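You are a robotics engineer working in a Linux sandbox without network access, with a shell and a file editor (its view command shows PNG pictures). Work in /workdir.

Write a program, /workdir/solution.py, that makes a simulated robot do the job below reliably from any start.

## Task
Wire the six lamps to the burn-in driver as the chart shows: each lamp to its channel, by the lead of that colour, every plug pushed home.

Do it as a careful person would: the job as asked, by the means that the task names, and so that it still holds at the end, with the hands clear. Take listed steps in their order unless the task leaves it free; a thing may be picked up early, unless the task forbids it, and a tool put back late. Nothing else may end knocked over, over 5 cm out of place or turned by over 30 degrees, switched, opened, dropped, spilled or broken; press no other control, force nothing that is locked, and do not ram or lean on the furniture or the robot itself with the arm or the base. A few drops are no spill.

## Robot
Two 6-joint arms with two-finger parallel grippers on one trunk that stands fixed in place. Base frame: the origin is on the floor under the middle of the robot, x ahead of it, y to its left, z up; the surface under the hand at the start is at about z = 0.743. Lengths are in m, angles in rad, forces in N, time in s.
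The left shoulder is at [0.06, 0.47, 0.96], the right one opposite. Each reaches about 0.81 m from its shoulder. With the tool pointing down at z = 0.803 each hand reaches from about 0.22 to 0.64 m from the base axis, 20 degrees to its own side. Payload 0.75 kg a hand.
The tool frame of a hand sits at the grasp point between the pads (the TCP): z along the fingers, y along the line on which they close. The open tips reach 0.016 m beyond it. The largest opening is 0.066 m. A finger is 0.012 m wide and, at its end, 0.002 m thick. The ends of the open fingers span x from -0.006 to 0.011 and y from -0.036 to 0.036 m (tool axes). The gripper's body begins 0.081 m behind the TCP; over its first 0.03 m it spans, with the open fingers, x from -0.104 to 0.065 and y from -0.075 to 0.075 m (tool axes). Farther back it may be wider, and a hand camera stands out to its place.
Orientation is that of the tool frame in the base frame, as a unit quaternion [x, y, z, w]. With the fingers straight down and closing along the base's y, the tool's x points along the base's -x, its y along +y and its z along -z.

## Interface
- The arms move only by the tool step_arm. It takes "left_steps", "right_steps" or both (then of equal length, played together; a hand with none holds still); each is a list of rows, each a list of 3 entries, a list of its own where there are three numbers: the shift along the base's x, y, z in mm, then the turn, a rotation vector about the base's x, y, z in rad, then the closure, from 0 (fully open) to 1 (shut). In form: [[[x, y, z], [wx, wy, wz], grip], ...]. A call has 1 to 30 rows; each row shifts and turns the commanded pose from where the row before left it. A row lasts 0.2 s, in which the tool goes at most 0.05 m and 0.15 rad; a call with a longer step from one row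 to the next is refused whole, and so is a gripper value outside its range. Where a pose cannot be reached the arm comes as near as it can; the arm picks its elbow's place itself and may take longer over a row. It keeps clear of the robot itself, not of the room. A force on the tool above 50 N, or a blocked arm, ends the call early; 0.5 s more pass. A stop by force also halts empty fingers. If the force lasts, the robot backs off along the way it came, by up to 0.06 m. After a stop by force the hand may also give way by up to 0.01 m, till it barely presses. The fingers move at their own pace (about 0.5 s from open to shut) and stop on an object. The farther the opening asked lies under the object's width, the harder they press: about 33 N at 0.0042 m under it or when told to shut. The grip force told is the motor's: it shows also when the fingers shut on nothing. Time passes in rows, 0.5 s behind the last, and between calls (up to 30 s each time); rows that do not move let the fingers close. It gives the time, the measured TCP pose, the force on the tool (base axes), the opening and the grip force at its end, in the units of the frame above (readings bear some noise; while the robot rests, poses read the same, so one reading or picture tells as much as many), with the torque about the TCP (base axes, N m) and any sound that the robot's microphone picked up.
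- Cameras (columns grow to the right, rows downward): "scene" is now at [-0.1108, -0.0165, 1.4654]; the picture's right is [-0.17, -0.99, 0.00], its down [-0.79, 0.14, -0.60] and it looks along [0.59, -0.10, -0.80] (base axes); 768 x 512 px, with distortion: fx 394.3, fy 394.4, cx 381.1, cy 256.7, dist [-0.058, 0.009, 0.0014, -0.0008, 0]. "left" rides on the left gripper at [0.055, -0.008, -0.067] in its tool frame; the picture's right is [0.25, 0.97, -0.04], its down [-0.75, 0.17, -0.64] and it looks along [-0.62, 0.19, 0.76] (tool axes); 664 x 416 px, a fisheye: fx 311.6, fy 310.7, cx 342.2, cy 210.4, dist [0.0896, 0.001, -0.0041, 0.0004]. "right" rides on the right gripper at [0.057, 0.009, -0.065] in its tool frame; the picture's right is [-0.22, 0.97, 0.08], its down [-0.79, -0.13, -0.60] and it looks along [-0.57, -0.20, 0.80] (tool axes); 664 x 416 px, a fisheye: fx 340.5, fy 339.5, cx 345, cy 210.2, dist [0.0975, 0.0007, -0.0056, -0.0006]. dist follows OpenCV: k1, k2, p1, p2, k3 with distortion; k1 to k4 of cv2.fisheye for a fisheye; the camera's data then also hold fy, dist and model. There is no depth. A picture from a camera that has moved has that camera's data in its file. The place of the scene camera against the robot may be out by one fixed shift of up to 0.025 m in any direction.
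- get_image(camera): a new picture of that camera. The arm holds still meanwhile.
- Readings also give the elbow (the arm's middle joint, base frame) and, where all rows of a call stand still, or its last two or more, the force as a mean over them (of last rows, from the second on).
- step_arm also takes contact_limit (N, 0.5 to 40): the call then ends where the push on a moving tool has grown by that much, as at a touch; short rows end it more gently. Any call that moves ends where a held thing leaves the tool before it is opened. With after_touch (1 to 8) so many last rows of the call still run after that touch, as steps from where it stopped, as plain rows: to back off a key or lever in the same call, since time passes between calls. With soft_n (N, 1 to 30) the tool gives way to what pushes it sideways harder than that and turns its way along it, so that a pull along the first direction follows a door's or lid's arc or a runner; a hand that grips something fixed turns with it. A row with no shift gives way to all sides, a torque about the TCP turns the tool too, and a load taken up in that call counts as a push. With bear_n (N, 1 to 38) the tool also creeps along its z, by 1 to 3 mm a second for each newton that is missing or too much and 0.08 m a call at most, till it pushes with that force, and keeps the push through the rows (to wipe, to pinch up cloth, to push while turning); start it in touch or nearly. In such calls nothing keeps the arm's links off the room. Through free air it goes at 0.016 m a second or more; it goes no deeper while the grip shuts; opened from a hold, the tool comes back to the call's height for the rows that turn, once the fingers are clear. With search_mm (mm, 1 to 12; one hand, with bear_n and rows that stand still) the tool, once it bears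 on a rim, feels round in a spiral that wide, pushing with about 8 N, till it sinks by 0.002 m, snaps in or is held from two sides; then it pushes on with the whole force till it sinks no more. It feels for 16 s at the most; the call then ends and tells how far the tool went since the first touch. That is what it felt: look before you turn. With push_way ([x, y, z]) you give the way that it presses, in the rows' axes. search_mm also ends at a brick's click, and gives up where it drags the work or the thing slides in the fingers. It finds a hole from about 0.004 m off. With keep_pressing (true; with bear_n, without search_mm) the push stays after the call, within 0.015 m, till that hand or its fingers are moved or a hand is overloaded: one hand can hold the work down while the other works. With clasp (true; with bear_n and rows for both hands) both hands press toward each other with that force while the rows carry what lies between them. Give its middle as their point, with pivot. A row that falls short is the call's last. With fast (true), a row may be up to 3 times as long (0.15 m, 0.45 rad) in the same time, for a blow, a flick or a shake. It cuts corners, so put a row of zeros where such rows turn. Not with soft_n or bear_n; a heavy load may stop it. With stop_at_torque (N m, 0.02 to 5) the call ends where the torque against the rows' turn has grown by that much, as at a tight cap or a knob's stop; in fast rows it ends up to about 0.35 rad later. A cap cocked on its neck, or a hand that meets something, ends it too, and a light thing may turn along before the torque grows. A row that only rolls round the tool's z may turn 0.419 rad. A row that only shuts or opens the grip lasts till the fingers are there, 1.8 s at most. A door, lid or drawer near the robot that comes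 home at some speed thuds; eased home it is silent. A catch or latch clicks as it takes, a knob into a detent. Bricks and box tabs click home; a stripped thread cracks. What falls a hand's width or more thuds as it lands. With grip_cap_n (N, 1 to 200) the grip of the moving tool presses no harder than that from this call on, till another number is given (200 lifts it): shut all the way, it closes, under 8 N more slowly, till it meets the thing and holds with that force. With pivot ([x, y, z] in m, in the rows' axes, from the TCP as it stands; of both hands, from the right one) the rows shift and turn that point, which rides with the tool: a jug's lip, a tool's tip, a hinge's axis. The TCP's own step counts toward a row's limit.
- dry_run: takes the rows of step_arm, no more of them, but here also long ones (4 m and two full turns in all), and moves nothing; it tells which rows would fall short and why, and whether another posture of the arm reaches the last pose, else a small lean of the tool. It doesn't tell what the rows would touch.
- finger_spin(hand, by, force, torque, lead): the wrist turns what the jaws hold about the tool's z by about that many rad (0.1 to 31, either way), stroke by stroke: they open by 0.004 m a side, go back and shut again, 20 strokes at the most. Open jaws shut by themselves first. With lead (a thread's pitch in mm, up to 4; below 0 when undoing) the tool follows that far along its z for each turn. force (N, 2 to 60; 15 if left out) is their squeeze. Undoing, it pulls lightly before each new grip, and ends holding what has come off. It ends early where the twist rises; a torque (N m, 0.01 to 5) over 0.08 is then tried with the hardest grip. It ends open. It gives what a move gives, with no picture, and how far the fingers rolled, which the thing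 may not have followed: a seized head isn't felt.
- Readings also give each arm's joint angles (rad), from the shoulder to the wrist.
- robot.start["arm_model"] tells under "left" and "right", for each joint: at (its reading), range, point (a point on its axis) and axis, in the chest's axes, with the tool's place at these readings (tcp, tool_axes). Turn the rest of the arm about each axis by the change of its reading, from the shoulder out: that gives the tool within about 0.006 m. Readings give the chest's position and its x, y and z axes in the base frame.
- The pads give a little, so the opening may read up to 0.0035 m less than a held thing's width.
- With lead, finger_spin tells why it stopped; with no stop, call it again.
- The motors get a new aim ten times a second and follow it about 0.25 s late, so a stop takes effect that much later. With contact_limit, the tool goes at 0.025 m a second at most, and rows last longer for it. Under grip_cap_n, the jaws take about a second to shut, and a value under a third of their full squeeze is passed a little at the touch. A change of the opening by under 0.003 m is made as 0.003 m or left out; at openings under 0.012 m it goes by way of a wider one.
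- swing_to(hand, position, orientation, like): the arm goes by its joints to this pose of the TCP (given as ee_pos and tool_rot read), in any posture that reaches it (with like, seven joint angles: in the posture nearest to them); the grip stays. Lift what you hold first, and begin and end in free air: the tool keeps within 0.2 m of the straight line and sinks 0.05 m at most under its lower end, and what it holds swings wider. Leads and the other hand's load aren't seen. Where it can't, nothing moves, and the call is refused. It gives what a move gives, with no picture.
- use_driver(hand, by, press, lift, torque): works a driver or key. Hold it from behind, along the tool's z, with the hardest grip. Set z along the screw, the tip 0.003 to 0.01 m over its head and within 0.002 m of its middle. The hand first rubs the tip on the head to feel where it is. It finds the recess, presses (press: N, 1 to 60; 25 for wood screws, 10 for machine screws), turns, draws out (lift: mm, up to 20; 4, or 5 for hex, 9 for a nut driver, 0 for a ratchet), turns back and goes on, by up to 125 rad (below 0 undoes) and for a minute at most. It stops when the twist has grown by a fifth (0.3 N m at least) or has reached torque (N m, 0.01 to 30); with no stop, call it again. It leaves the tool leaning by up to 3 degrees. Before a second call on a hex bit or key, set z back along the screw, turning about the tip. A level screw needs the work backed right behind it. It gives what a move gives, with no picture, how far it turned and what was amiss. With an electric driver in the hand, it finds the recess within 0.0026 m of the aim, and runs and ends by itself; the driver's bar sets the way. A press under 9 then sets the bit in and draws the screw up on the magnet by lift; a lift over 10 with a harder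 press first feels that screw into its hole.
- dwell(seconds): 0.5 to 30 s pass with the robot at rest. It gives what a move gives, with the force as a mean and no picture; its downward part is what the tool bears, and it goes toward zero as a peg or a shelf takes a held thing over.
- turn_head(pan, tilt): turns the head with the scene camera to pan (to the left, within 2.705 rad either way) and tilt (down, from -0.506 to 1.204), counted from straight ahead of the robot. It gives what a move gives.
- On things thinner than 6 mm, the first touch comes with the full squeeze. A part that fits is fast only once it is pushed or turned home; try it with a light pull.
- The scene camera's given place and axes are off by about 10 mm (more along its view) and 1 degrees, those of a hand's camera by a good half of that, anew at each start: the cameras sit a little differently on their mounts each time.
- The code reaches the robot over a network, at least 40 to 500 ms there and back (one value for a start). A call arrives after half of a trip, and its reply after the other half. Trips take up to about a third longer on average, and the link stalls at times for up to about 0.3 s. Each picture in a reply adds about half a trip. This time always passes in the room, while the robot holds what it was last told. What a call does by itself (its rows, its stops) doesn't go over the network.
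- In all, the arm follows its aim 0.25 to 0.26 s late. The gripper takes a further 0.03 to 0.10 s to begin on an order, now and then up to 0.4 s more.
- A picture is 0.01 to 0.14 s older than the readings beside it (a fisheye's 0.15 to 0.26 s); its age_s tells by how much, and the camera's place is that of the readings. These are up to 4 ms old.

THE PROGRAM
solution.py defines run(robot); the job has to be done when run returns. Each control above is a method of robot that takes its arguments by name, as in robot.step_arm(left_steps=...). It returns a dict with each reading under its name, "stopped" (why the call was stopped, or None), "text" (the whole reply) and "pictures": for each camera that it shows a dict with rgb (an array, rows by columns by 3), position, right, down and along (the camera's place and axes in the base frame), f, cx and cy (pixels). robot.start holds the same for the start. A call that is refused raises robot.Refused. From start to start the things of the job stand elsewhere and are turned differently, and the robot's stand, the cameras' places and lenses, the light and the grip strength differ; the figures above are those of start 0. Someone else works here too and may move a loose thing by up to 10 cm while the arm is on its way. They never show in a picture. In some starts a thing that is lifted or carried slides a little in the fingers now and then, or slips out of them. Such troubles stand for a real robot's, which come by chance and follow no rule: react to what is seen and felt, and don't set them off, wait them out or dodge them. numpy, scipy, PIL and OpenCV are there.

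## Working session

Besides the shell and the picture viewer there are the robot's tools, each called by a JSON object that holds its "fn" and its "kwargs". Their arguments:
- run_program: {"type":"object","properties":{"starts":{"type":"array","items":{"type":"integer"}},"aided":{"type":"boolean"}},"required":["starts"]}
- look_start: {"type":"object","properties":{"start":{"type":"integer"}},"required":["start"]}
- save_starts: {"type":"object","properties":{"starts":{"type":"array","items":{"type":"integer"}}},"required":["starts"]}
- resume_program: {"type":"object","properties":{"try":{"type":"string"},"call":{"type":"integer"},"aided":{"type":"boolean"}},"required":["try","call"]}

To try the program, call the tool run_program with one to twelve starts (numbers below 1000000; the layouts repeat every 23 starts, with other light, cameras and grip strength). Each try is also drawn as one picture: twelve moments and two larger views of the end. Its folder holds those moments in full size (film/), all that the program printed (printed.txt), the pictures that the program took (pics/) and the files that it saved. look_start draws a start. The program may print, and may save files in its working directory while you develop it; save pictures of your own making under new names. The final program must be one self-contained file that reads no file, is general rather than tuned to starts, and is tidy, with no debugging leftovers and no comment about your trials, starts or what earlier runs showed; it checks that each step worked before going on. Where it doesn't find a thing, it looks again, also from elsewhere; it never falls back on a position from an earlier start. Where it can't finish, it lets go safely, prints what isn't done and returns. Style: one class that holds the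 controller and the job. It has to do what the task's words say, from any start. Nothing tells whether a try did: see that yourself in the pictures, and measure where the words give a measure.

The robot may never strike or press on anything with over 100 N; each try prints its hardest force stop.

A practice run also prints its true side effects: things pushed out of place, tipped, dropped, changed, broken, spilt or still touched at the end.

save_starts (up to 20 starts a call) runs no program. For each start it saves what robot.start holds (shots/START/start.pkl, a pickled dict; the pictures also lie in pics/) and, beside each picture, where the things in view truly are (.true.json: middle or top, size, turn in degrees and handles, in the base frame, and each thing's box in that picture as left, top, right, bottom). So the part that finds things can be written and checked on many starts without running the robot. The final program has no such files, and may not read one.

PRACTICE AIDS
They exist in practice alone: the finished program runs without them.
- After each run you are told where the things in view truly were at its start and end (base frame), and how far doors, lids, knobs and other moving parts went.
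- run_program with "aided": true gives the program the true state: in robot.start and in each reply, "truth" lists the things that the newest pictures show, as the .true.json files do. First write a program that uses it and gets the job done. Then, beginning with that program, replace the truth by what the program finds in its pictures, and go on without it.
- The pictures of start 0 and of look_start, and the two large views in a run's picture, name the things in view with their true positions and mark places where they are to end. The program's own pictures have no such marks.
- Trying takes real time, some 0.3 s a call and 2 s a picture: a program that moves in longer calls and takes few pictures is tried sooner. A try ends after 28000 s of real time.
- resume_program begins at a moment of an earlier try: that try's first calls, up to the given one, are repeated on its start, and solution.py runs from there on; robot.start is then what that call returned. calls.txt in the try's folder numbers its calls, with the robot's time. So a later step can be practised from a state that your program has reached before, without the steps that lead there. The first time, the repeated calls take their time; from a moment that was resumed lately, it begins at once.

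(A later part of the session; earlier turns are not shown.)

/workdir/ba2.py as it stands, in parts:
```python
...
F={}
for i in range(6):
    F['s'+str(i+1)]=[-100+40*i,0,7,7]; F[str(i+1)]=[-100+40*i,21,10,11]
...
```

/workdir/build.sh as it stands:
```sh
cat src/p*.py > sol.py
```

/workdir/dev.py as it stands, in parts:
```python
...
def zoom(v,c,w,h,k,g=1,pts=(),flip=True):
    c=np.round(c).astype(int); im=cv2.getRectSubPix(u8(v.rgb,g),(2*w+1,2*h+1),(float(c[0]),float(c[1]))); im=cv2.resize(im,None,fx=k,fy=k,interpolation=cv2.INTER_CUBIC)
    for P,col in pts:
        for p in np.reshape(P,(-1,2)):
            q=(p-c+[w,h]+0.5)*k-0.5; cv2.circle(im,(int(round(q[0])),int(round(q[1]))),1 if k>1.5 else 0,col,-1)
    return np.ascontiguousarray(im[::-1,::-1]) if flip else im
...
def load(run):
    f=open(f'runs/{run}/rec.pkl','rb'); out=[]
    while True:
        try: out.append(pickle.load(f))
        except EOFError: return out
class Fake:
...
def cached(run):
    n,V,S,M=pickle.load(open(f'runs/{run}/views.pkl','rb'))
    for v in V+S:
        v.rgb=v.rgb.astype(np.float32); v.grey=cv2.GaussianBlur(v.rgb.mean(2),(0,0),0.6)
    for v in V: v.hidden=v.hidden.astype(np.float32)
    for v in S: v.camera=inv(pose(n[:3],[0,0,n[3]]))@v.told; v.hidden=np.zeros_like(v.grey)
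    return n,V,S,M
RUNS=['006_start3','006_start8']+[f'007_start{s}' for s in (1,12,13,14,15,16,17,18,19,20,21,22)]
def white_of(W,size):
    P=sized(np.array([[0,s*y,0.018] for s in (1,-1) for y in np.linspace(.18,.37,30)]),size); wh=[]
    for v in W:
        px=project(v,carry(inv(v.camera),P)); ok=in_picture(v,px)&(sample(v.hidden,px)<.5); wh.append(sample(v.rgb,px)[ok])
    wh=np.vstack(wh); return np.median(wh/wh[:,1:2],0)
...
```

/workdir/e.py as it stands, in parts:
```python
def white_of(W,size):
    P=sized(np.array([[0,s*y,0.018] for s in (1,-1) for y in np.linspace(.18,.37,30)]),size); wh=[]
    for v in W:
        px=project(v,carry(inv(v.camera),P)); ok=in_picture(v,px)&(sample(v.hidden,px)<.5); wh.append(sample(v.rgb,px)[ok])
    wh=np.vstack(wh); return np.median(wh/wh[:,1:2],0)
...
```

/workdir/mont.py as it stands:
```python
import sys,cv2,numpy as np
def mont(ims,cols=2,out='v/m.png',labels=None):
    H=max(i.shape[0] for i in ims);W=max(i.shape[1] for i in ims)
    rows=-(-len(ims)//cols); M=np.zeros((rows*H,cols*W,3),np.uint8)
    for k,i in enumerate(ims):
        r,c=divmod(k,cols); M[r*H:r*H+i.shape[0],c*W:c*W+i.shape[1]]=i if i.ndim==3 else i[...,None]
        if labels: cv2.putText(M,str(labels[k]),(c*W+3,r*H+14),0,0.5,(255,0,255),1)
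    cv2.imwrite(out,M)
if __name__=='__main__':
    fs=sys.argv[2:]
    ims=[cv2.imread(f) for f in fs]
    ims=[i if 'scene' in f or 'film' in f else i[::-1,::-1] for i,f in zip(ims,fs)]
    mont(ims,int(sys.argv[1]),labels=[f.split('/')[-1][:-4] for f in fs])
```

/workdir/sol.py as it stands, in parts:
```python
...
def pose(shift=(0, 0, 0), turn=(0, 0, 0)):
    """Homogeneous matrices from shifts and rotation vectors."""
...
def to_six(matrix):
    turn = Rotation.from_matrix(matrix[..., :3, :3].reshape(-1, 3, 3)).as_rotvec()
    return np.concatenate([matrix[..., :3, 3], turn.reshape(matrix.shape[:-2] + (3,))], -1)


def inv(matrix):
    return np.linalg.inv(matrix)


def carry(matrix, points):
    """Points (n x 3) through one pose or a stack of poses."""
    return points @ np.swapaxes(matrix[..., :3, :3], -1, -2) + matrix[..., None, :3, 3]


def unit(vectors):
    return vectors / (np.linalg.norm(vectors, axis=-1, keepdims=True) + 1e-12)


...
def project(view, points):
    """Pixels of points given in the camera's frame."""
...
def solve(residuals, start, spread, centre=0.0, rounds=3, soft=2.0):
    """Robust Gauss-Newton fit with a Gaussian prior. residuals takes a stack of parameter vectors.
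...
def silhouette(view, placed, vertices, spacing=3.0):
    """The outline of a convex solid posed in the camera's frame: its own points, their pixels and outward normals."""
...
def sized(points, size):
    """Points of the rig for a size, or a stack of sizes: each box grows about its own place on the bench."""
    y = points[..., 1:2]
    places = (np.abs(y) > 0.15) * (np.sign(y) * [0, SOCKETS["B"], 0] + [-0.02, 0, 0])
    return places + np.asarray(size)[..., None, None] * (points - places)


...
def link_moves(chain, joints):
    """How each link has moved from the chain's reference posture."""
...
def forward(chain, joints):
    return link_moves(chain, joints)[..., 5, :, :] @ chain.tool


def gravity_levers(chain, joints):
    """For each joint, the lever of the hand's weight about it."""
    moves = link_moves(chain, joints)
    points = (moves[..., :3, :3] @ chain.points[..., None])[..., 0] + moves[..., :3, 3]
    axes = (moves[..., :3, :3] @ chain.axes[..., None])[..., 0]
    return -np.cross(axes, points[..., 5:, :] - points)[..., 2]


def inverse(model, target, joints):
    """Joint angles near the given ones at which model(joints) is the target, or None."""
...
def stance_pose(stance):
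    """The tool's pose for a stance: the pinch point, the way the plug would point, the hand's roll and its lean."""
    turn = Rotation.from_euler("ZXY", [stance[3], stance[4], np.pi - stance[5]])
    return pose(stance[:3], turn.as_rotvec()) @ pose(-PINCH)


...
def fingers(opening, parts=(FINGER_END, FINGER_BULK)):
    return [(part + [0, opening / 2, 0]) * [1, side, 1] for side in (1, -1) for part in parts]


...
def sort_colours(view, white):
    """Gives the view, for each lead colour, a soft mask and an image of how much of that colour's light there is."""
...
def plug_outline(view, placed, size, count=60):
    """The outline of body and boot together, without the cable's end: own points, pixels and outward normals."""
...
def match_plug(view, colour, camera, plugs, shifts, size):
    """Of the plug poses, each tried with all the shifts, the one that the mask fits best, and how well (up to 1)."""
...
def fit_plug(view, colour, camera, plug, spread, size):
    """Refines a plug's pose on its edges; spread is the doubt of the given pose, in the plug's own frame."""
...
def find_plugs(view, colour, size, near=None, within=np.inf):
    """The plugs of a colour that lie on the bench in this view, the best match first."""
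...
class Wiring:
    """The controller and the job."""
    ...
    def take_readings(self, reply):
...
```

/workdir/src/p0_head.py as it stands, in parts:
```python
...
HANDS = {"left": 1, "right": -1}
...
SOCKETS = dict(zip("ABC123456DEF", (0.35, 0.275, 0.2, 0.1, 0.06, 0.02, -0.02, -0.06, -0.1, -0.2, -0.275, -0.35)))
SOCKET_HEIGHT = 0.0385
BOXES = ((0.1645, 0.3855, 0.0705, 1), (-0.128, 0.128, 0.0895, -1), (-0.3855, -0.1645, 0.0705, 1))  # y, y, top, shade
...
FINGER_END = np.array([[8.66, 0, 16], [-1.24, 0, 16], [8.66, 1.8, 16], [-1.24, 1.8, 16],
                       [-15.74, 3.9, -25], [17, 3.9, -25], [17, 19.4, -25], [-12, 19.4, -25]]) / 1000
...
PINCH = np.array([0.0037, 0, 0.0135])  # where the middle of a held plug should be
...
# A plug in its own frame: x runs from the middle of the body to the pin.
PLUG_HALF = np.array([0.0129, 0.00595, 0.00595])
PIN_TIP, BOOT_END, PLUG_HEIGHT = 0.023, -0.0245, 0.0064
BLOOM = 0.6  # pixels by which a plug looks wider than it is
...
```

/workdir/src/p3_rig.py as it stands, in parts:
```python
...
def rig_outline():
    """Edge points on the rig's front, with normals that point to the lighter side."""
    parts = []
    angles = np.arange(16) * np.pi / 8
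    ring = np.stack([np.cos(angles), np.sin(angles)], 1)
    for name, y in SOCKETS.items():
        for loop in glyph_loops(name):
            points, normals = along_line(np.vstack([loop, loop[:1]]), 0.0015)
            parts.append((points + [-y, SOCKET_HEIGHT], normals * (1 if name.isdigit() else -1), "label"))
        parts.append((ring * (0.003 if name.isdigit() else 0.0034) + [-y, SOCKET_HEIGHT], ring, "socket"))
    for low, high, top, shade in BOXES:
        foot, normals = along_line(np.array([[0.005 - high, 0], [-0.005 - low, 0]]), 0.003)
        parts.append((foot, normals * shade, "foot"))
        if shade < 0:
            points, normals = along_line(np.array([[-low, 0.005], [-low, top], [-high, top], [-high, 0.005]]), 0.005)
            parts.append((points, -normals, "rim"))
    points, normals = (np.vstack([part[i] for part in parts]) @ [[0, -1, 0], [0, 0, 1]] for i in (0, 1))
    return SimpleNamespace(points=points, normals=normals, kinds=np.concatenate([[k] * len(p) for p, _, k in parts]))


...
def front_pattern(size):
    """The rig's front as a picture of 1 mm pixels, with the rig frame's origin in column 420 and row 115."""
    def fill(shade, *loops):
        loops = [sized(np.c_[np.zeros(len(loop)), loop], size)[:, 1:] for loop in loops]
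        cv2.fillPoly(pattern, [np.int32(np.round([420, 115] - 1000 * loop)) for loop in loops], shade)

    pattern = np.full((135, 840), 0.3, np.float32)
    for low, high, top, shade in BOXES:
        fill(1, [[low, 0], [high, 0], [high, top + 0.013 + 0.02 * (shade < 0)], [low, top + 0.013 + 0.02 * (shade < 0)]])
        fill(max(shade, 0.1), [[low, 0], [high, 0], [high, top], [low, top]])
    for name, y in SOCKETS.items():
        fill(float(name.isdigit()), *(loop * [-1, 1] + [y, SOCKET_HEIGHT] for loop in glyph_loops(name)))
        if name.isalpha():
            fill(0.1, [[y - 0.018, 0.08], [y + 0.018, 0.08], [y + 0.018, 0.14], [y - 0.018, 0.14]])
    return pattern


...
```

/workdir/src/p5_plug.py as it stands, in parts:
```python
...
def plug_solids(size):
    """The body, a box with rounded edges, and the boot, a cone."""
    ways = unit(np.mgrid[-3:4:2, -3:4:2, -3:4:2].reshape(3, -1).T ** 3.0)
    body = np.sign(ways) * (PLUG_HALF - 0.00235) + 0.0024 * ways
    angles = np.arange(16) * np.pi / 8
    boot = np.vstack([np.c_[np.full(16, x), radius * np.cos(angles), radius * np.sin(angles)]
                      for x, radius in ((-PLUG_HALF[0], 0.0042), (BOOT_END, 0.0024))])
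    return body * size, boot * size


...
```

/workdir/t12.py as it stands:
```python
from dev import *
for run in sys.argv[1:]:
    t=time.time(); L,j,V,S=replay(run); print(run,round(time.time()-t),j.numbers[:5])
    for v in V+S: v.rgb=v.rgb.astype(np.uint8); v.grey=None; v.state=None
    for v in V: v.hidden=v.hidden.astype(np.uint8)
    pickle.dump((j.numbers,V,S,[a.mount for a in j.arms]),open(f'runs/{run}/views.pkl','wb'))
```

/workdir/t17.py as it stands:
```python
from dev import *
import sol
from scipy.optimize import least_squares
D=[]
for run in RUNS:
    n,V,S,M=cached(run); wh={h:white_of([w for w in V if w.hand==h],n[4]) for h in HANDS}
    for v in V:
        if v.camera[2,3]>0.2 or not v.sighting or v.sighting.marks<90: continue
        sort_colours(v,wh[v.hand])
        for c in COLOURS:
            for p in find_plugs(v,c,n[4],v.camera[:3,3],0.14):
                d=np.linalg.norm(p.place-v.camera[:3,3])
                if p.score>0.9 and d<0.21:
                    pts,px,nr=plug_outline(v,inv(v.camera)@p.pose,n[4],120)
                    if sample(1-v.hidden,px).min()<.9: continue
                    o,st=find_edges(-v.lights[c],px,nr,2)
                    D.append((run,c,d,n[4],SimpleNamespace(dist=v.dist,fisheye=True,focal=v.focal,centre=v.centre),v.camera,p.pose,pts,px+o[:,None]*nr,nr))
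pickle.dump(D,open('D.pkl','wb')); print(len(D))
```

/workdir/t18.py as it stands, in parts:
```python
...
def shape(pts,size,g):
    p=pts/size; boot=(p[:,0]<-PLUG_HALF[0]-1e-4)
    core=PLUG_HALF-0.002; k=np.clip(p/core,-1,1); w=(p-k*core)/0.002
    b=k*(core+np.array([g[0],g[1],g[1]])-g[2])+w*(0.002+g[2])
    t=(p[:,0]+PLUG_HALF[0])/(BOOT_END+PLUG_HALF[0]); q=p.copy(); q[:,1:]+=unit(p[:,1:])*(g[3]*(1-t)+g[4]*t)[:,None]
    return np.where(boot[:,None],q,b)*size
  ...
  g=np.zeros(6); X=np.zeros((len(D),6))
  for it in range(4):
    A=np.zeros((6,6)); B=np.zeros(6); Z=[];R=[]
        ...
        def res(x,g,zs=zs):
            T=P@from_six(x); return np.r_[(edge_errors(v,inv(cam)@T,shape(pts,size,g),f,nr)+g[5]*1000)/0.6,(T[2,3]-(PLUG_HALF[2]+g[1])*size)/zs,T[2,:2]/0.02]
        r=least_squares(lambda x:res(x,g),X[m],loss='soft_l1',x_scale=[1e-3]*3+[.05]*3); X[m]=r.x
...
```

```bash
cd /workdir && python3 t12.py 009_start12 009_start20; cat > t19.py <<'EOF'
from dev import *
ims=[]
nominal=inv(stance_pose([0,0,0,0,0,0.38]))
for run,colour,calls in (('009_start12','blue',(71,79,87)),('009_start20','yellow',(37,45,53))):
    n,V,S,M=cached(run); wh=white_of(V[:5],n[4]); V={v.call:v for v in V}; size=n[4]
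    for c in calls:
        v=V[c]; sort_colours(v,wh)
        sh=(np.mgrid[-6:7,-3:4,-4:5].reshape(3,-1).T*0.001)@nominal[:3,:3].T
        s,h=match_plug(v,colour,M[0],[nominal],sh,size)
        s,h=fit_plug(v,colour,M[0],h,[.003,.003,.003,.03,.1,.05],size); print(s,to_six(inv(nominal)@h)*1000)
        px=plug_outline(v,inv(M[0])@h,size)[1]; tip=project(v,carry(inv(M[0])@h,np.array([[PIN_TIP*size,0,0]])))
        fg=np.vstack([silhouette(v,inv(M[0]),e)[1] for e in fingers(v.opening,[FINGER_END])])
        ims.append(zoom(v,project(v,carry(inv(M[0]),PINCH[None]))[0],55,65,4,0.7,[(px,(255,0,255)),(tip,(255,255,0)),(fg,(0,255,0))]))
mont(ims,3)
EOF
python3 t19.py
```

```text
009_start12 14 [0.509 0.089 0.753 0.104 0.999]
009_start20 13 [0.565 0.109 0.746 0.061 0.929]
0.7501805 [ 1.201 -0.722 -0.676 -1.056  6.141 -8.106]
0.79036695 [ 1.069 -0.672 -0.778  1.345 -1.77  -9.323]
0.79710144 [ 0.92  -0.669 -0.676  2.561  2.43  -4.01 ]
0.79710144 [ 0.993 -0.613 -2.561  4.38  -1.9   -7.04 ]
0.78125 [ 0.811 -0.578 -2.563  5.568 -5.708 -7.514]
0.5072464 [  0.696  -0.455  -2.084   0.973 -94.704  55.837]
```

View /workdir/v/m.png

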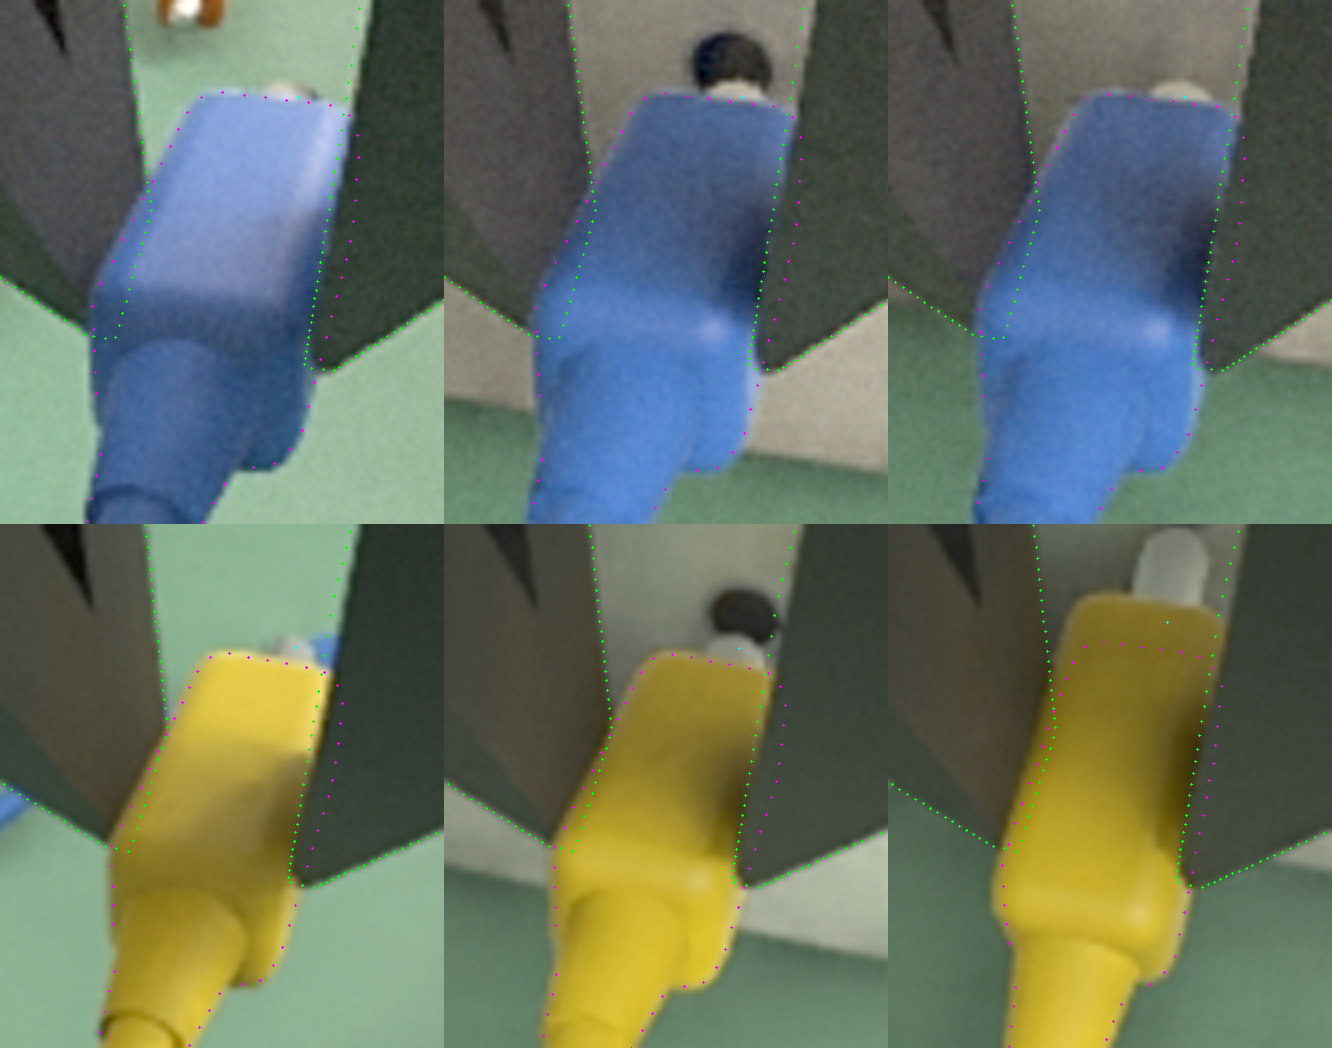

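```bash
cd /workdir && cat > t20.py <<'EOF'
from dev import *
Z=[]
for run in RUNS[::2]:
    n,V,S,M=cached(run); wh={h:white_of([w for w in V if w.hand==h],n[4]) for h in HANDS}; G=[]
    for v in V:
        if not v.sighting or v.sighting.marks<100: continue
        sort_colours(v,wh[v.hand])
        for c in ('red','white','yellow'):
            for p in find_plugs(v,c,n[4],v.camera[:3,3],0.25):
                if p.score<0.85 or p.place[0]<-0.2: continue
                g=next((g for g in G if g[0]==c and np.linalg.norm(g[1]-p.place)<0.014),None)
                if g is None: g=(c,p.place,[]); G.append(g)
                g[2].append((v.camera[:3,3],p.place))
    z=[];r=[]
    for c,_,O in G:
        if len(O)<4: continue
        A=[np.eye(3)-np.outer(*[unit(p-e)]*2) for e,p in O]; X=np.linalg.solve(sum(A),sum(a@e for a,(e,p) in zip(A,O))); z.append(X[2]*1000)
    print(run,n[4].round(3),np.array(z).round(1)); Z+=z
print(np.median(Z))
EOF
python3 t20.py
```

```text
006_start3 0.972 [1.9 0.8 1.5]
007_start1 1.027 [1.8]
007_start13 0.932 [3.8 1.2 2.3 1.1 1.3]
007_start15 0.968 [1.5 1.7 1.8]
007_start17 1.014 [2.  1.7 2.1]
007_start19 1.008 [2.9 3.4 2.9 1.9 3. ]
007_start21 0.951 [2.]
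1.9197885544908397
```

```bash
cd /workdir && python3 - <<'EOF'
p='src/p0_head.py'; s=open(p).read()
s=s.replace("SOCKET_HEIGHT = 0.0385","SOCKET_HEIGHT, FOOT = 0.043, 0.0045").replace("0.0705","0.075").replace("0.0895","0.094")
s=s.replace("[0.0129, 0.00595, 0.00595]","[0.0135, 0.0063, 0.0063]").replace("0.023, -0.0245, 0.0064","0.024, -0.0245, 0.0065")
open(p,'w').write(s)
p='src/p3_rig.py'; s=open(p).read()
s=s.replace("[[0.005 - high, 0], [-0.005 - low, 0]]","[[0.005 - high, FOOT], [-0.005 - low, FOOT]]").replace("[-low, 0.005]","[-low, 0.01]").replace("[-high, 0.005]]","[-high, 0.01]]")
s=s.replace("[[low, 0], [high, 0],","[[low, FOOT], [high, FOOT],").replace("0.018, 0.08]","0.018, 0.085]")
open(p,'w').write(s)
p='t18.py'; s=open(p).read()
s=s.replace("0.002;","0.00235;").replace("/0.002\n","/0.00235\n").replace("(0.002+g","(0.00235+g").replace("(PLUG_HALF[2]+g[1])*size","0.0065*size").replace("range(4)","range(6)").replace("it==3","it==5")
open(p,'w').write(s)
EOF
sed -i 's/s\*y,0.018/s*y,0.022/' dev.py e.py; sh build.sh; export OMP_NUM_THREADS=1 OPENBLAS_NUM_THREADS=1; (cd runs; ls -d 006* 007* 009*) | xargs -P 2 -n 8 python3 t12.py | sort | tr '\n' ' '; python3 t17.py; python3 t18.py | tail -8
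```

```text
006_start3 20 [ 0.561 -0.001  0.75  -0.058  0.972] 006_start8 19 [0.548 0.194 0.749 0.085 0.928] 007_start1 21 [0.568 0.076 0.754 0.007 1.027] 007_start12 20 [0.511 0.087 0.749 0.108 0.999] 007_start13 20 [ 0.516  0.136  0.755 -0.028  0.932] 007_start14 18 [ 0.559  0.093  0.745 -0.074  0.947] 007_start15 17 [ 0.558 -0.037  0.739 -0.099  0.967] 007_start16 18 [ 0.553 -0.021  0.757 -0.047  0.957] 007_start17 19 [0.56  0.106 0.756 0.119 1.014] 007_start18 19 [ 0.537  0.003  0.745 -0.013  0.95 ] 007_start19 23 [0.51  0.023 0.745 0.054 1.007] 007_start20 23 [0.569 0.106 0.741 0.062 0.928] 007_start21 23 [0.559 0.152 0.739 0.089 0.951] 007_start22 17 [0.55  0.18  0.744 0.042 0.963] 009_start12 13 [0.509 0.089 0.749 0.103 0.999] 009_start20 12 [0.565 0.109 0.742 0.061 0.929] 84
[-0.059 -0.18   0.233  0.13   0.09   0.587] 0.13308344776942438
red 25 0.09 0.7
orange 5 -0.38 0.65
yellow 11 -0.56 0.53
green 15 -1.12 0.88
blue 4 0.6 0.54
white 24 0.78 0.62
[0.5, 0.24, 0.04, 0.12, -0.48, -0.55, -0.16, -0.34, 0.22, -0.49, 0.78, -0.34, 0.25, 0.46]
```

```bash
cd /workdir && sed -i 's/\[0.0135, 0.0063, 0.0063\]/[0.01345, 0.00612, 0.00612]/' src/p0_head.py && sed -i 's/PLUG_HALF - 0.00235) + 0.0024 \*/PLUG_HALF - 0.00255) + 0.0026 */; s/0.0042), (BOOT_END, 0.0024)/0.00433), (BOOT_END, 0.0025)/' src/p5_plug.py && sh build.sh && cat > t19.py <<'EOF'
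from dev import *
ims=[]
nominal=inv(stance_pose([0,0,0,0,0,0.38]))
for run,colour,calls,so in (('009_start12','blue',(71,79,83),'B'),('009_start20','yellow',(37,45),'C')):
    n,V,S,M=cached(run); wh=white_of(V[:5],n[4]); V={v.call:v for v in V}; size=n[4]
    for c in calls:
        v=V[c]; sort_colours(v,wh)
        sh=(np.mgrid[-6:7,0:1,-6:5].reshape(3,-1).T*0.001)@nominal[:3,:3].T
        s,h=match_plug(v,colour,M[0],[nominal],sh,size)
        s,h=fit_plug(v,colour,M[0],h,[.003,.003,.003,.03,.1,.05],size)
        print(s,to_six(inv(nominal)@h)*1000,'tip',(carry(v.camera@inv(M[0])@h,np.array([[PIN_TIP*size,0,0]]))-sized(np.array([[0,SOCKETS[so],SOCKET_HEIGHT]]),size))*1000)
for run,c,col in (('006_start3',17,'red'),('006_start8',21,'blue'),('006_start8',21,'green')):
    n,V,S,M=cached(run); wh=white_of(V[:5],n[4]); v={v.call:v for v in V}[c]; size=n[4]; sort_colours(v,wh)
    p=min(find_plugs(v,col,size),key=lambda p:np.linalg.norm(p.place-v.camera[:3,3])); T=inv(v.camera)@p.pose
    ax=project(v,carry(T,np.array([[x*size/1000,0,0] for x in (-28,-26,-24,20,22,24,26)])))
    ims.append(zoom(v,project(v,T[None,:3,3])[0],72,45,3,0.7,[(plug_outline(v,T,size)[1],(255,0,255)),(ax,(0,255,255))]))
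mont(ims,3)
EOF
python3 t19.py
```

```text
0.7246377 [ 2.982 -0.347 -2.053 -3.572  0.077 -9.584] tip [[-215.957 -316.037   16.977]]
0.7176366 [ 3.    -0.302 -2.165 -1.164 -1.27  -7.937] tip [[-0.459 -1.054 -1.893]]
0.7246377 [ 2.772 -0.304 -2.087  0.556 -4.943 -9.015] tip [[-0.636 -1.754 -7.626]]
0.70319897 [ 2.483 -0.298 -3.862  3.809  6.012 -3.504] tip [[-252.191 -134.662   22.062]]
0.75435555 [ 2.331 -0.273 -3.893  4.186  0.63  -6.271] tip [[-0.463 -0.08  -2.508]]
```

View /workdir/v/m.png

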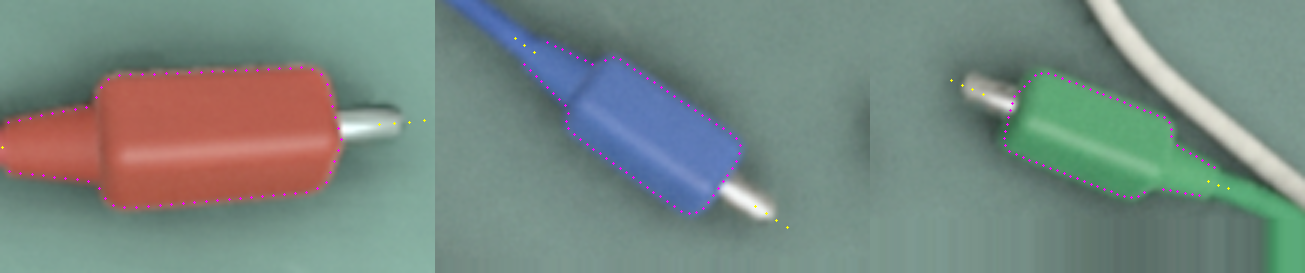

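```bash
cd /workdir && cat > t21.py <<'EOF'
from dev import *
np.set_printoptions(formatter={'float':lambda x:'%7.2f'%x})
def jac(ch,q):
    m=link_moves(ch,q); p=(m[...,:3,:3]@ch.points[...,None])[...,0]+m[...,:3,3]; ax=(m[...,:3,:3]@ch.axes[...,None])[...,0]
    return np.c_[np.cross(ax,forward(ch,q)[:3,3]-p),ax]
def series(run,hand,upto=999):
    L=load(run); j=Wiring(Fake(L[0][2])); a=j.arms[hand=='right']; C=forward(a.chain,a.joints); out=[]
    for n,(name,k,r) in enumerate(L[1:upto],1):
        if hand+'_steps' in k:
            for s,w,g in k[hand+'_steps']:
                C=C.copy(); C[:3,3]+=np.array(s)/1000; C[:3,:3]=pose(turn=w)[:3,:3]@C[:3,:3]
            old=a.joints; j.take_readings(r); cq=inverse(lambda q:forward(a.chain,q),C,a.joints)
            if cq is not None: out.append(np.r_[n,cq-a.joints,-jac(a.chain,a.joints)@np.r_[r[hand+'_contact_force'],r[hand+'_wrist_torque']],a.joints-old,gravity_levers(a.chain,a.joints)])
    return np.array(out)
if __name__=='__main__':
  for run,lo,hi in (('008_start22',2,50),('009_start12',76,88),('009_start20',42,54)):
    S=series(run,'left'); S=S[(S[:,0]>=lo)&(S[:,0]<=hi)]
    P=np.array([np.polyfit(S[:,1+i],S[:,7+i],1) for i in range(6)])
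    print(run,'K',P[:,0],'res',np.array([np.std(np.polyval(P[i],S[:,1+i])-S[:,7+i]) for i in range(6)]),'\n  range',S[:,7:13].min(0),S[:,7:13].max(0))
  for run in RUNS[2:8]:
    for h in HANDS:
        S=series(run,h); print(run,h[0],np.array([np.median(S[(S[:,13+i]>.003)&(S[:,13+i]<.05),7+i]) for i in range(6)]),np.array([np.median(S[(S[:,13+i]<-.003)&(S[:,13+i]>-.05),7+i]) for i in range(6)]))
EOF
python3 t21.py 2>&1 | grep -v Warn
```

```text
  return _methods._mean(a, axis=axis, dtype=dtype,
  ret = ret.dtype.type(ret / rcount)
008_start22 K [ 383.40  -19.06  578.96   56.42  546.53   -5.23] res [   0.56    0.46    1.64    0.18    1.35    0.04] 
  range [  -1.66   -1.55   -5.95   -0.53   -3.73   -0.08] [   1.85    0.99    5.48    0.32    4.07    0.11]
009_start12 K [ 186.17  298.84  353.18  105.35  252.34   -8.50] res [   0.28    0.78    0.72    0.25    0.23    0.07] 
  range [  -4.35   -3.49  -16.17   -1.76   -6.44   -0.09] [   0.16    0.44   -3.04   -0.29   -1.73    0.14]
009_start20 K [ 122.25  257.17  389.32  -36.61  228.45    1.07] res [   0.35    1.35    0.83    0.45    1.37    0.05] 
  range [  -2.92   -4.33  -15.58   -1.59   -7.41   -0.15] [   0.33    2.25   -1.61   -0.18   -1.69    0.06]
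007_start1 l [   0.97    3.21    5.23    0.17   -0.46    0.01] [  -0.38    0.57   -3.58    0.15    3.28    0.01]
007_start1 r [   0.73   -0.93    2.51    0.17    0.79   -0.02] [  -0.58    0.26   -2.36    0.01    2.11   -0.00]
007_start12 l [   0.63     nan    3.87   -0.00   -0.12    0.01] [  -0.68   -0.11   -3.23   -0.08    2.79    0.01]
007_start12 r [   0.15    0.78    4.81    0.22   -2.42    0.01] [    nan    0.37   -4.35   -0.04    2.67    0.01]
007_start13 l [   0.70   -0.60    4.88    0.05   -0.15   -0.04] [  -0.43    0.19   -4.35    0.03    0.99   -0.02]
007_start13 r [   0.64   -1.05    4.36    0.16   -0.55    0.01] [   0.13   -0.22   -2.97    0.02    3.02    0.00]
007_start14 l [   0.53    2.25    4.77    0.09   -0.57    0.00] [   0.20    0.30   -3.18   -0.05    2.76   -0.03]
007_start14 r [   0.71   -1.51    5.23   -0.00   -1.45    0.01] [  -0.28   -0.03   -4.73   -0.02    3.33   -0.01]
007_start15 l [   0.75    2.98    5.12    0.21   -1.02   -0.00] [  -0.18   -0.09   -4.36   -0.02    3.09   -0.03]
007_start15 r [   0.59   -0.82    5.28    0.11    0.01    0.09] [   0.31    1.00   -3.18   -0.11    3.34   -0.04]
007_start16 l [   1.11     nan    4.67    0.20    1.02    0.04] [  -0.26    1.89   -1.74   -0.05    2.75   -0.03]
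007_start16 r [   0.72    3.06    5.06    0.01   -1.53   -0.00] [   0.17   -0.09   -4.75    0.01    2.81   -0.03]
```

```bash
cd /workdir && ls && cat build.sh && wc -l src/*.py && cat src/p0_head.py src/p2_geom.py
```

```text
D.pkl
ba.pkl
ba.py
ba2.pkl
ba2.py
base0.py
build.sh
dev.py
e.py
exp0.py
lib.py
mkglyph.py
mont.py
pics
rec.py
reg0.pkl
reg23.pkl
runs
shots
sol.py
solution.py
src
src_old
start0
t1.py
t10.py
t11.py
t12.py
t13.py
t14.py
t15.py
t16.py
t17.py
t18.py
t19.py
t2.py
t20.py
t21.py
t3.py
t4.py
t5.py
t6.py
t7.py
t8.py
t9.py
v
cat src/p*.py > sol.py
   38 src/p0_head.py
   44 src/p1_glyphs.py
  142 src/p2_geom.py
  158 src/p3_rig.py
   97 src/p4_arm.py
  118 src/p5_plug.py
  204 src/p7_job.py
  801 total
"""Wires six lamps to the burn-in driver as the chart shows.

All work is done in the rig frame: its origin lies on the bench under the middle of the driver's front, x runs into
the sockets, y to the left and z up. The parts' shapes are given at their nominal size; their true size is measured.
"""
from types import SimpleNamespace

import cv2
import numpy as np
from scipy.ndimage import gaussian_filter1d
from scipy.optimize import linear_sum_assignment
from scipy.spatial.transform import Rotation

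HANDS = {"left": 1, "right": -1}

# The rig: a lamp box, the driver and a lamp box, with their fronts in one plane.
SOCKETS = dict(zip("ABC123456DEF", (0.35, 0.275, 0.2, 0.1, 0.06, 0.02, -0.02, -0.06, -0.1, -0.2, -0.275, -0.35)))
SOCKET_HEIGHT, FOOT = 0.043, 0.0045
BOXES = ((0.1645, 0.3855, 0.075, 1), (-0.128, 0.128, 0.094, -1), (-0.3855, -0.1645, 0.075, 1))  # y, y, top, shade

# A finger in the tool frame, y counted from its pad: the wedge of its end, and the bulk behind that.
FINGER_END = np.array([[8.66, 0, 16], [-1.24, 0, 16], [8.66, 1.8, 16], [-1.24, 1.8, 16],
                       [-15.74, 3.9, -25], [17, 3.9, -25], [17, 19.4, -25], [-12, 19.4, -25]]) / 1000
FINGER_BULK = np.array([[x, y, z] for y, z, xs in ((3.9, -25, (-16, 17)), (22, -25, (-16, 17)), (48, -42, (-22, 22)),
                                                   (8.6, -75, (-33, 27)), (52, -75, (-33, 27))) for x in xs]) / 1000
PINCH = np.array([0.0037, 0, 0.0135])  # where the middle of a held plug should be
FRICTION = np.array([2.7, 17.0, 6.5, 3.0, 4.0, 5.0]) / 1000  # how far each joint trails its command
USUAL_POSTURE = np.array([0.6, 0.5, 1.6, 0, 0.8, 0.4])
ARM_PLAY = np.diag([0.0012] * 3 + [0.005] * 3 + [0]) ** 2  # what the calibration leaves of a hand camera's error
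READING_NOISE = np.repeat([0.00005, 0.0012], 3)

# A plug in its own frame: x runs from the middle of the body to the pin.
PLUG_HALF = np.array([0.01345, 0.00612, 0.00612])
PIN_TIP, BOOT_END, PLUG_HEIGHT = 0.024, -0.0245, 0.0065
BLOOM = 0.6  # pixels by which a plug looks wider than it is
COLOURS = {"red": (0.66, 0.18, 0.16), "orange": (0.57, 0.31, 0.12), "yellow": (0.49, 0.41, 0.10),
           "green": (0.17, 0.52, 0.31), "blue": (0.15, 0.27, 0.58), "white": (0.333, 0.333, 0.333)}
MAP_CORNER, MAP_STEP, MAP_SIZE = np.array([0, 0.62]), 0.0015, (850, 310)  # the bench as seen from above


# ---------------------------------------------------------------- poses, cameras and fitting

def pose(shift=(0, 0, 0), turn=(0, 0, 0)):
    """Homogeneous matrices from shifts and rotation vectors."""
    shift, turn = np.broadcast_arrays(np.asarray(shift, float), np.asarray(turn, float))
    out = np.zeros(shift.shape[:-1] + (4, 4))
    out[..., :3, :3] = Rotation.from_rotvec(turn.reshape(-1, 3).copy()).as_matrix().reshape(shift.shape + (3,))
    out[..., :3, 3] = shift
    out[..., 3, 3] = 1
    return out


def from_six(six):
    return pose(six[..., :3], six[..., 3:6])


def to_six(matrix):
    turn = Rotation.from_matrix(matrix[..., :3, :3].reshape(-1, 3, 3)).as_rotvec()
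    return np.concatenate([matrix[..., :3, 3], turn.reshape(matrix.shape[:-2] + (3,))], -1)


def inv(matrix):
    return np.linalg.inv(matrix)


def carry(matrix, points):
    """Points (n x 3) through one pose or a stack of poses."""
    return points @ np.swapaxes(matrix[..., :3, :3], -1, -2) + matrix[..., None, :3, 3]


def unit(vectors):
    return vectors / (np.linalg.norm(vectors, axis=-1, keepdims=True) + 1e-12)


def make_view(picture):
    """A picture with its lens, and the camera's pose in the base frame as the robot tells it."""
    axes = Rotation.from_matrix(np.array([picture["right"], picture["down"], picture["along"]], float).T)
    rgb = np.asarray(picture["rgb"], np.float32)
    return SimpleNamespace(rgb=rgb, grey=cv2.GaussianBlur(rgb.mean(2), (0, 0), 0.6),
                           focal=np.array([picture["f"], picture.get("fy", picture["f"])], float),
                           centre=np.array([picture["cx"], picture["cy"]], float),
                           dist=np.r_[picture.get("dist", []), np.zeros(5)], fisheye=picture.get("model") == "fisheye",
                           told=pose(picture["position"], axes.as_rotvec()))


def project(view, points):
    """Pixels of points given in the camera's frame."""
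    k = view.dist
    if view.fisheye:
        radius = np.hypot(points[..., 0], points[..., 1]) + 1e-12
        angle = np.minimum(np.arctan2(radius, points[..., 2]), 1.5)
        sq = angle * angle
        flat = points[..., :2] * (angle * (1 + sq * (k[0] + sq * (k[1] + sq * (k[2] + sq * k[3])))) / radius)[..., None]
    else:
        x, y = (np.clip(points[..., i] / np.maximum(points[..., 2], 1e-3), -2, 2) for i in (0, 1))
        sq = x * x + y * y
        gain = 1 + sq * (k[0] + sq * (k[1] + sq * k[4]))
        flat = np.stack([x * gain + 2 * k[2] * x * y + k[3] * (sq + 2 * x * x),
                         y * gain + 2 * k[3] * x * y + k[2] * (sq + 2 * y * y)], -1)
    return flat * view.focal + view.centre


def in_picture(view, pixels, margin=3):
    return np.all((pixels >= margin) & (pixels <= np.array(view.grey.shape[::-1]) - 1 - margin), -1)


def sample(image, pixels):
    """Interpolated values of an image; zero outside it."""
    grid = np.asarray(pixels, np.float32).reshape(-1, pixels.shape[-2], 2)
    return cv2.remap(image, grid, None, cv2.INTER_LINEAR).reshape(pixels.shape[:-1] + image.shape[2:])


def plane_pixels(view, camera, corner, right, down, size):
    """Pixels of a grid of size (columns, rows) that lies in a plane."""
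    columns, rows = np.meshgrid(np.arange(size[0]), np.arange(size[1]))
    points = np.asarray(corner) + columns[..., None] * np.asarray(right) + rows[..., None] * np.asarray(down)
    return project(view, carry(inv(camera), points))


def find_edges(image, pixels, normals, reach):
    """Along each normal: the offset and the steepness of the rise in the image nearest to the pixel."""
    steps = np.arange(-reach - 1.5, reach + 1.6, 0.5)
    line = pixels[:, None] + steps[:, None] * normals[:, None]
    aside = (normals[:, ::-1] * [1, -1])[:, None]
    profile = (sample(image, line - aside) + sample(image, line) + sample(image, line + aside)) / 3
    slope = 2 * gaussian_filter1d(profile, 1.0, axis=1, order=1, mode="nearest")
    crest = (slope >= np.roll(slope, 1, 1)) & (slope >= np.roll(slope, -1, 1)) & (np.abs(steps) <= reach)
    best = np.clip(np.argmax(slope * crest * np.exp(-(steps / reach) ** 2), 1), 1, len(steps) - 2)
    each = np.arange(len(pixels))
    before, top, after = (slope[each, best + i] for i in (-1, 0, 1))
    between = np.clip(0.5 * (before - after) / np.minimum(before - 2 * top + after, -1e-9), -1, 1)
    return steps[best] + 0.5 * between, top * crest[each, best]


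def solve(residuals, start, spread, centre=0.0, rounds=3, soft=2.0):
    """Robust Gauss-Newton fit with a Gaussian prior. residuals takes a stack of parameter vectors.

    Returns the parameters, the information that the data gave on them, and the residuals.
    """
    x, spread = np.array(start, float), np.asarray(spread, float)
    probes = np.vstack([np.zeros(len(x)), 1e-6 * np.eye(len(x))])
    for _ in range(rounds):
        values = residuals(x + probes)
        slopes = (values[1:] - values[0]) / 1e-6
        weighted = slopes / (1 + (values[0] / soft) ** 2)
        information = weighted @ slopes.T
        x -= np.linalg.solve(information + np.diag(spread ** -2), weighted @ values[0] + (x - centre) / spread ** 2)
    return x, information, residuals(x[None])[0]


def silhouette(view, placed, vertices, spacing=3.0):
    """The outline of a convex solid posed in the camera's frame: its own points, their pixels and outward normals."""
    local = carry(placed, vertices)
    ahead = unit(unit(local).mean(0))
    across = np.linalg.svd(ahead[None])[2][1:]
    flat = local @ across.T / np.maximum(local @ ahead, 1e-3)[:, None]
    hull = cv2.convexHull(np.float32(1000 * flat), returnPoints=False)[:, 0]
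    corners = vertices[np.r_[hull, hull[0]]]
    run = np.r_[0, np.cumsum(np.linalg.norm(np.diff(project(view, carry(placed, corners)), axis=0), axis=1))]
    at = np.linspace(0, run[-1], max(int(run[-1] / spacing), 8), endpoint=False)
    points = np.stack([np.interp(at, run, column) for column in corners.T], 1)
    pixels = project(view, carry(placed, points))
    normals = unit(np.roll(pixels, -1, 0) - np.roll(pixels, 1, 0))[:, ::-1] * [1, -1]
    return points, pixels, normals * np.sign(np.sum(normals * (pixels - pixels.mean(0))))


def cover(view, placed, solids, grow=0):
    """A picture that is one where the solids are, and so many pixels round them."""
    mask = np.zeros(view.grey.shape, np.float32)
    for solid in solids:
        outline = [np.int32(np.round(silhouette(view, placed, solid)[1]))]
        cv2.fillPoly(mask, outline, 1)
        if grow:
            cv2.polylines(mask, outline, True, 1, 2 * grow)
    return mask


def edge_errors(view, placed, points, found, normals):
    """How far, across the edges, the points lie in the picture from where the edges were found."""
    return np.sum((project(view, carry(placed, points)) - found) * normals, -1)
```

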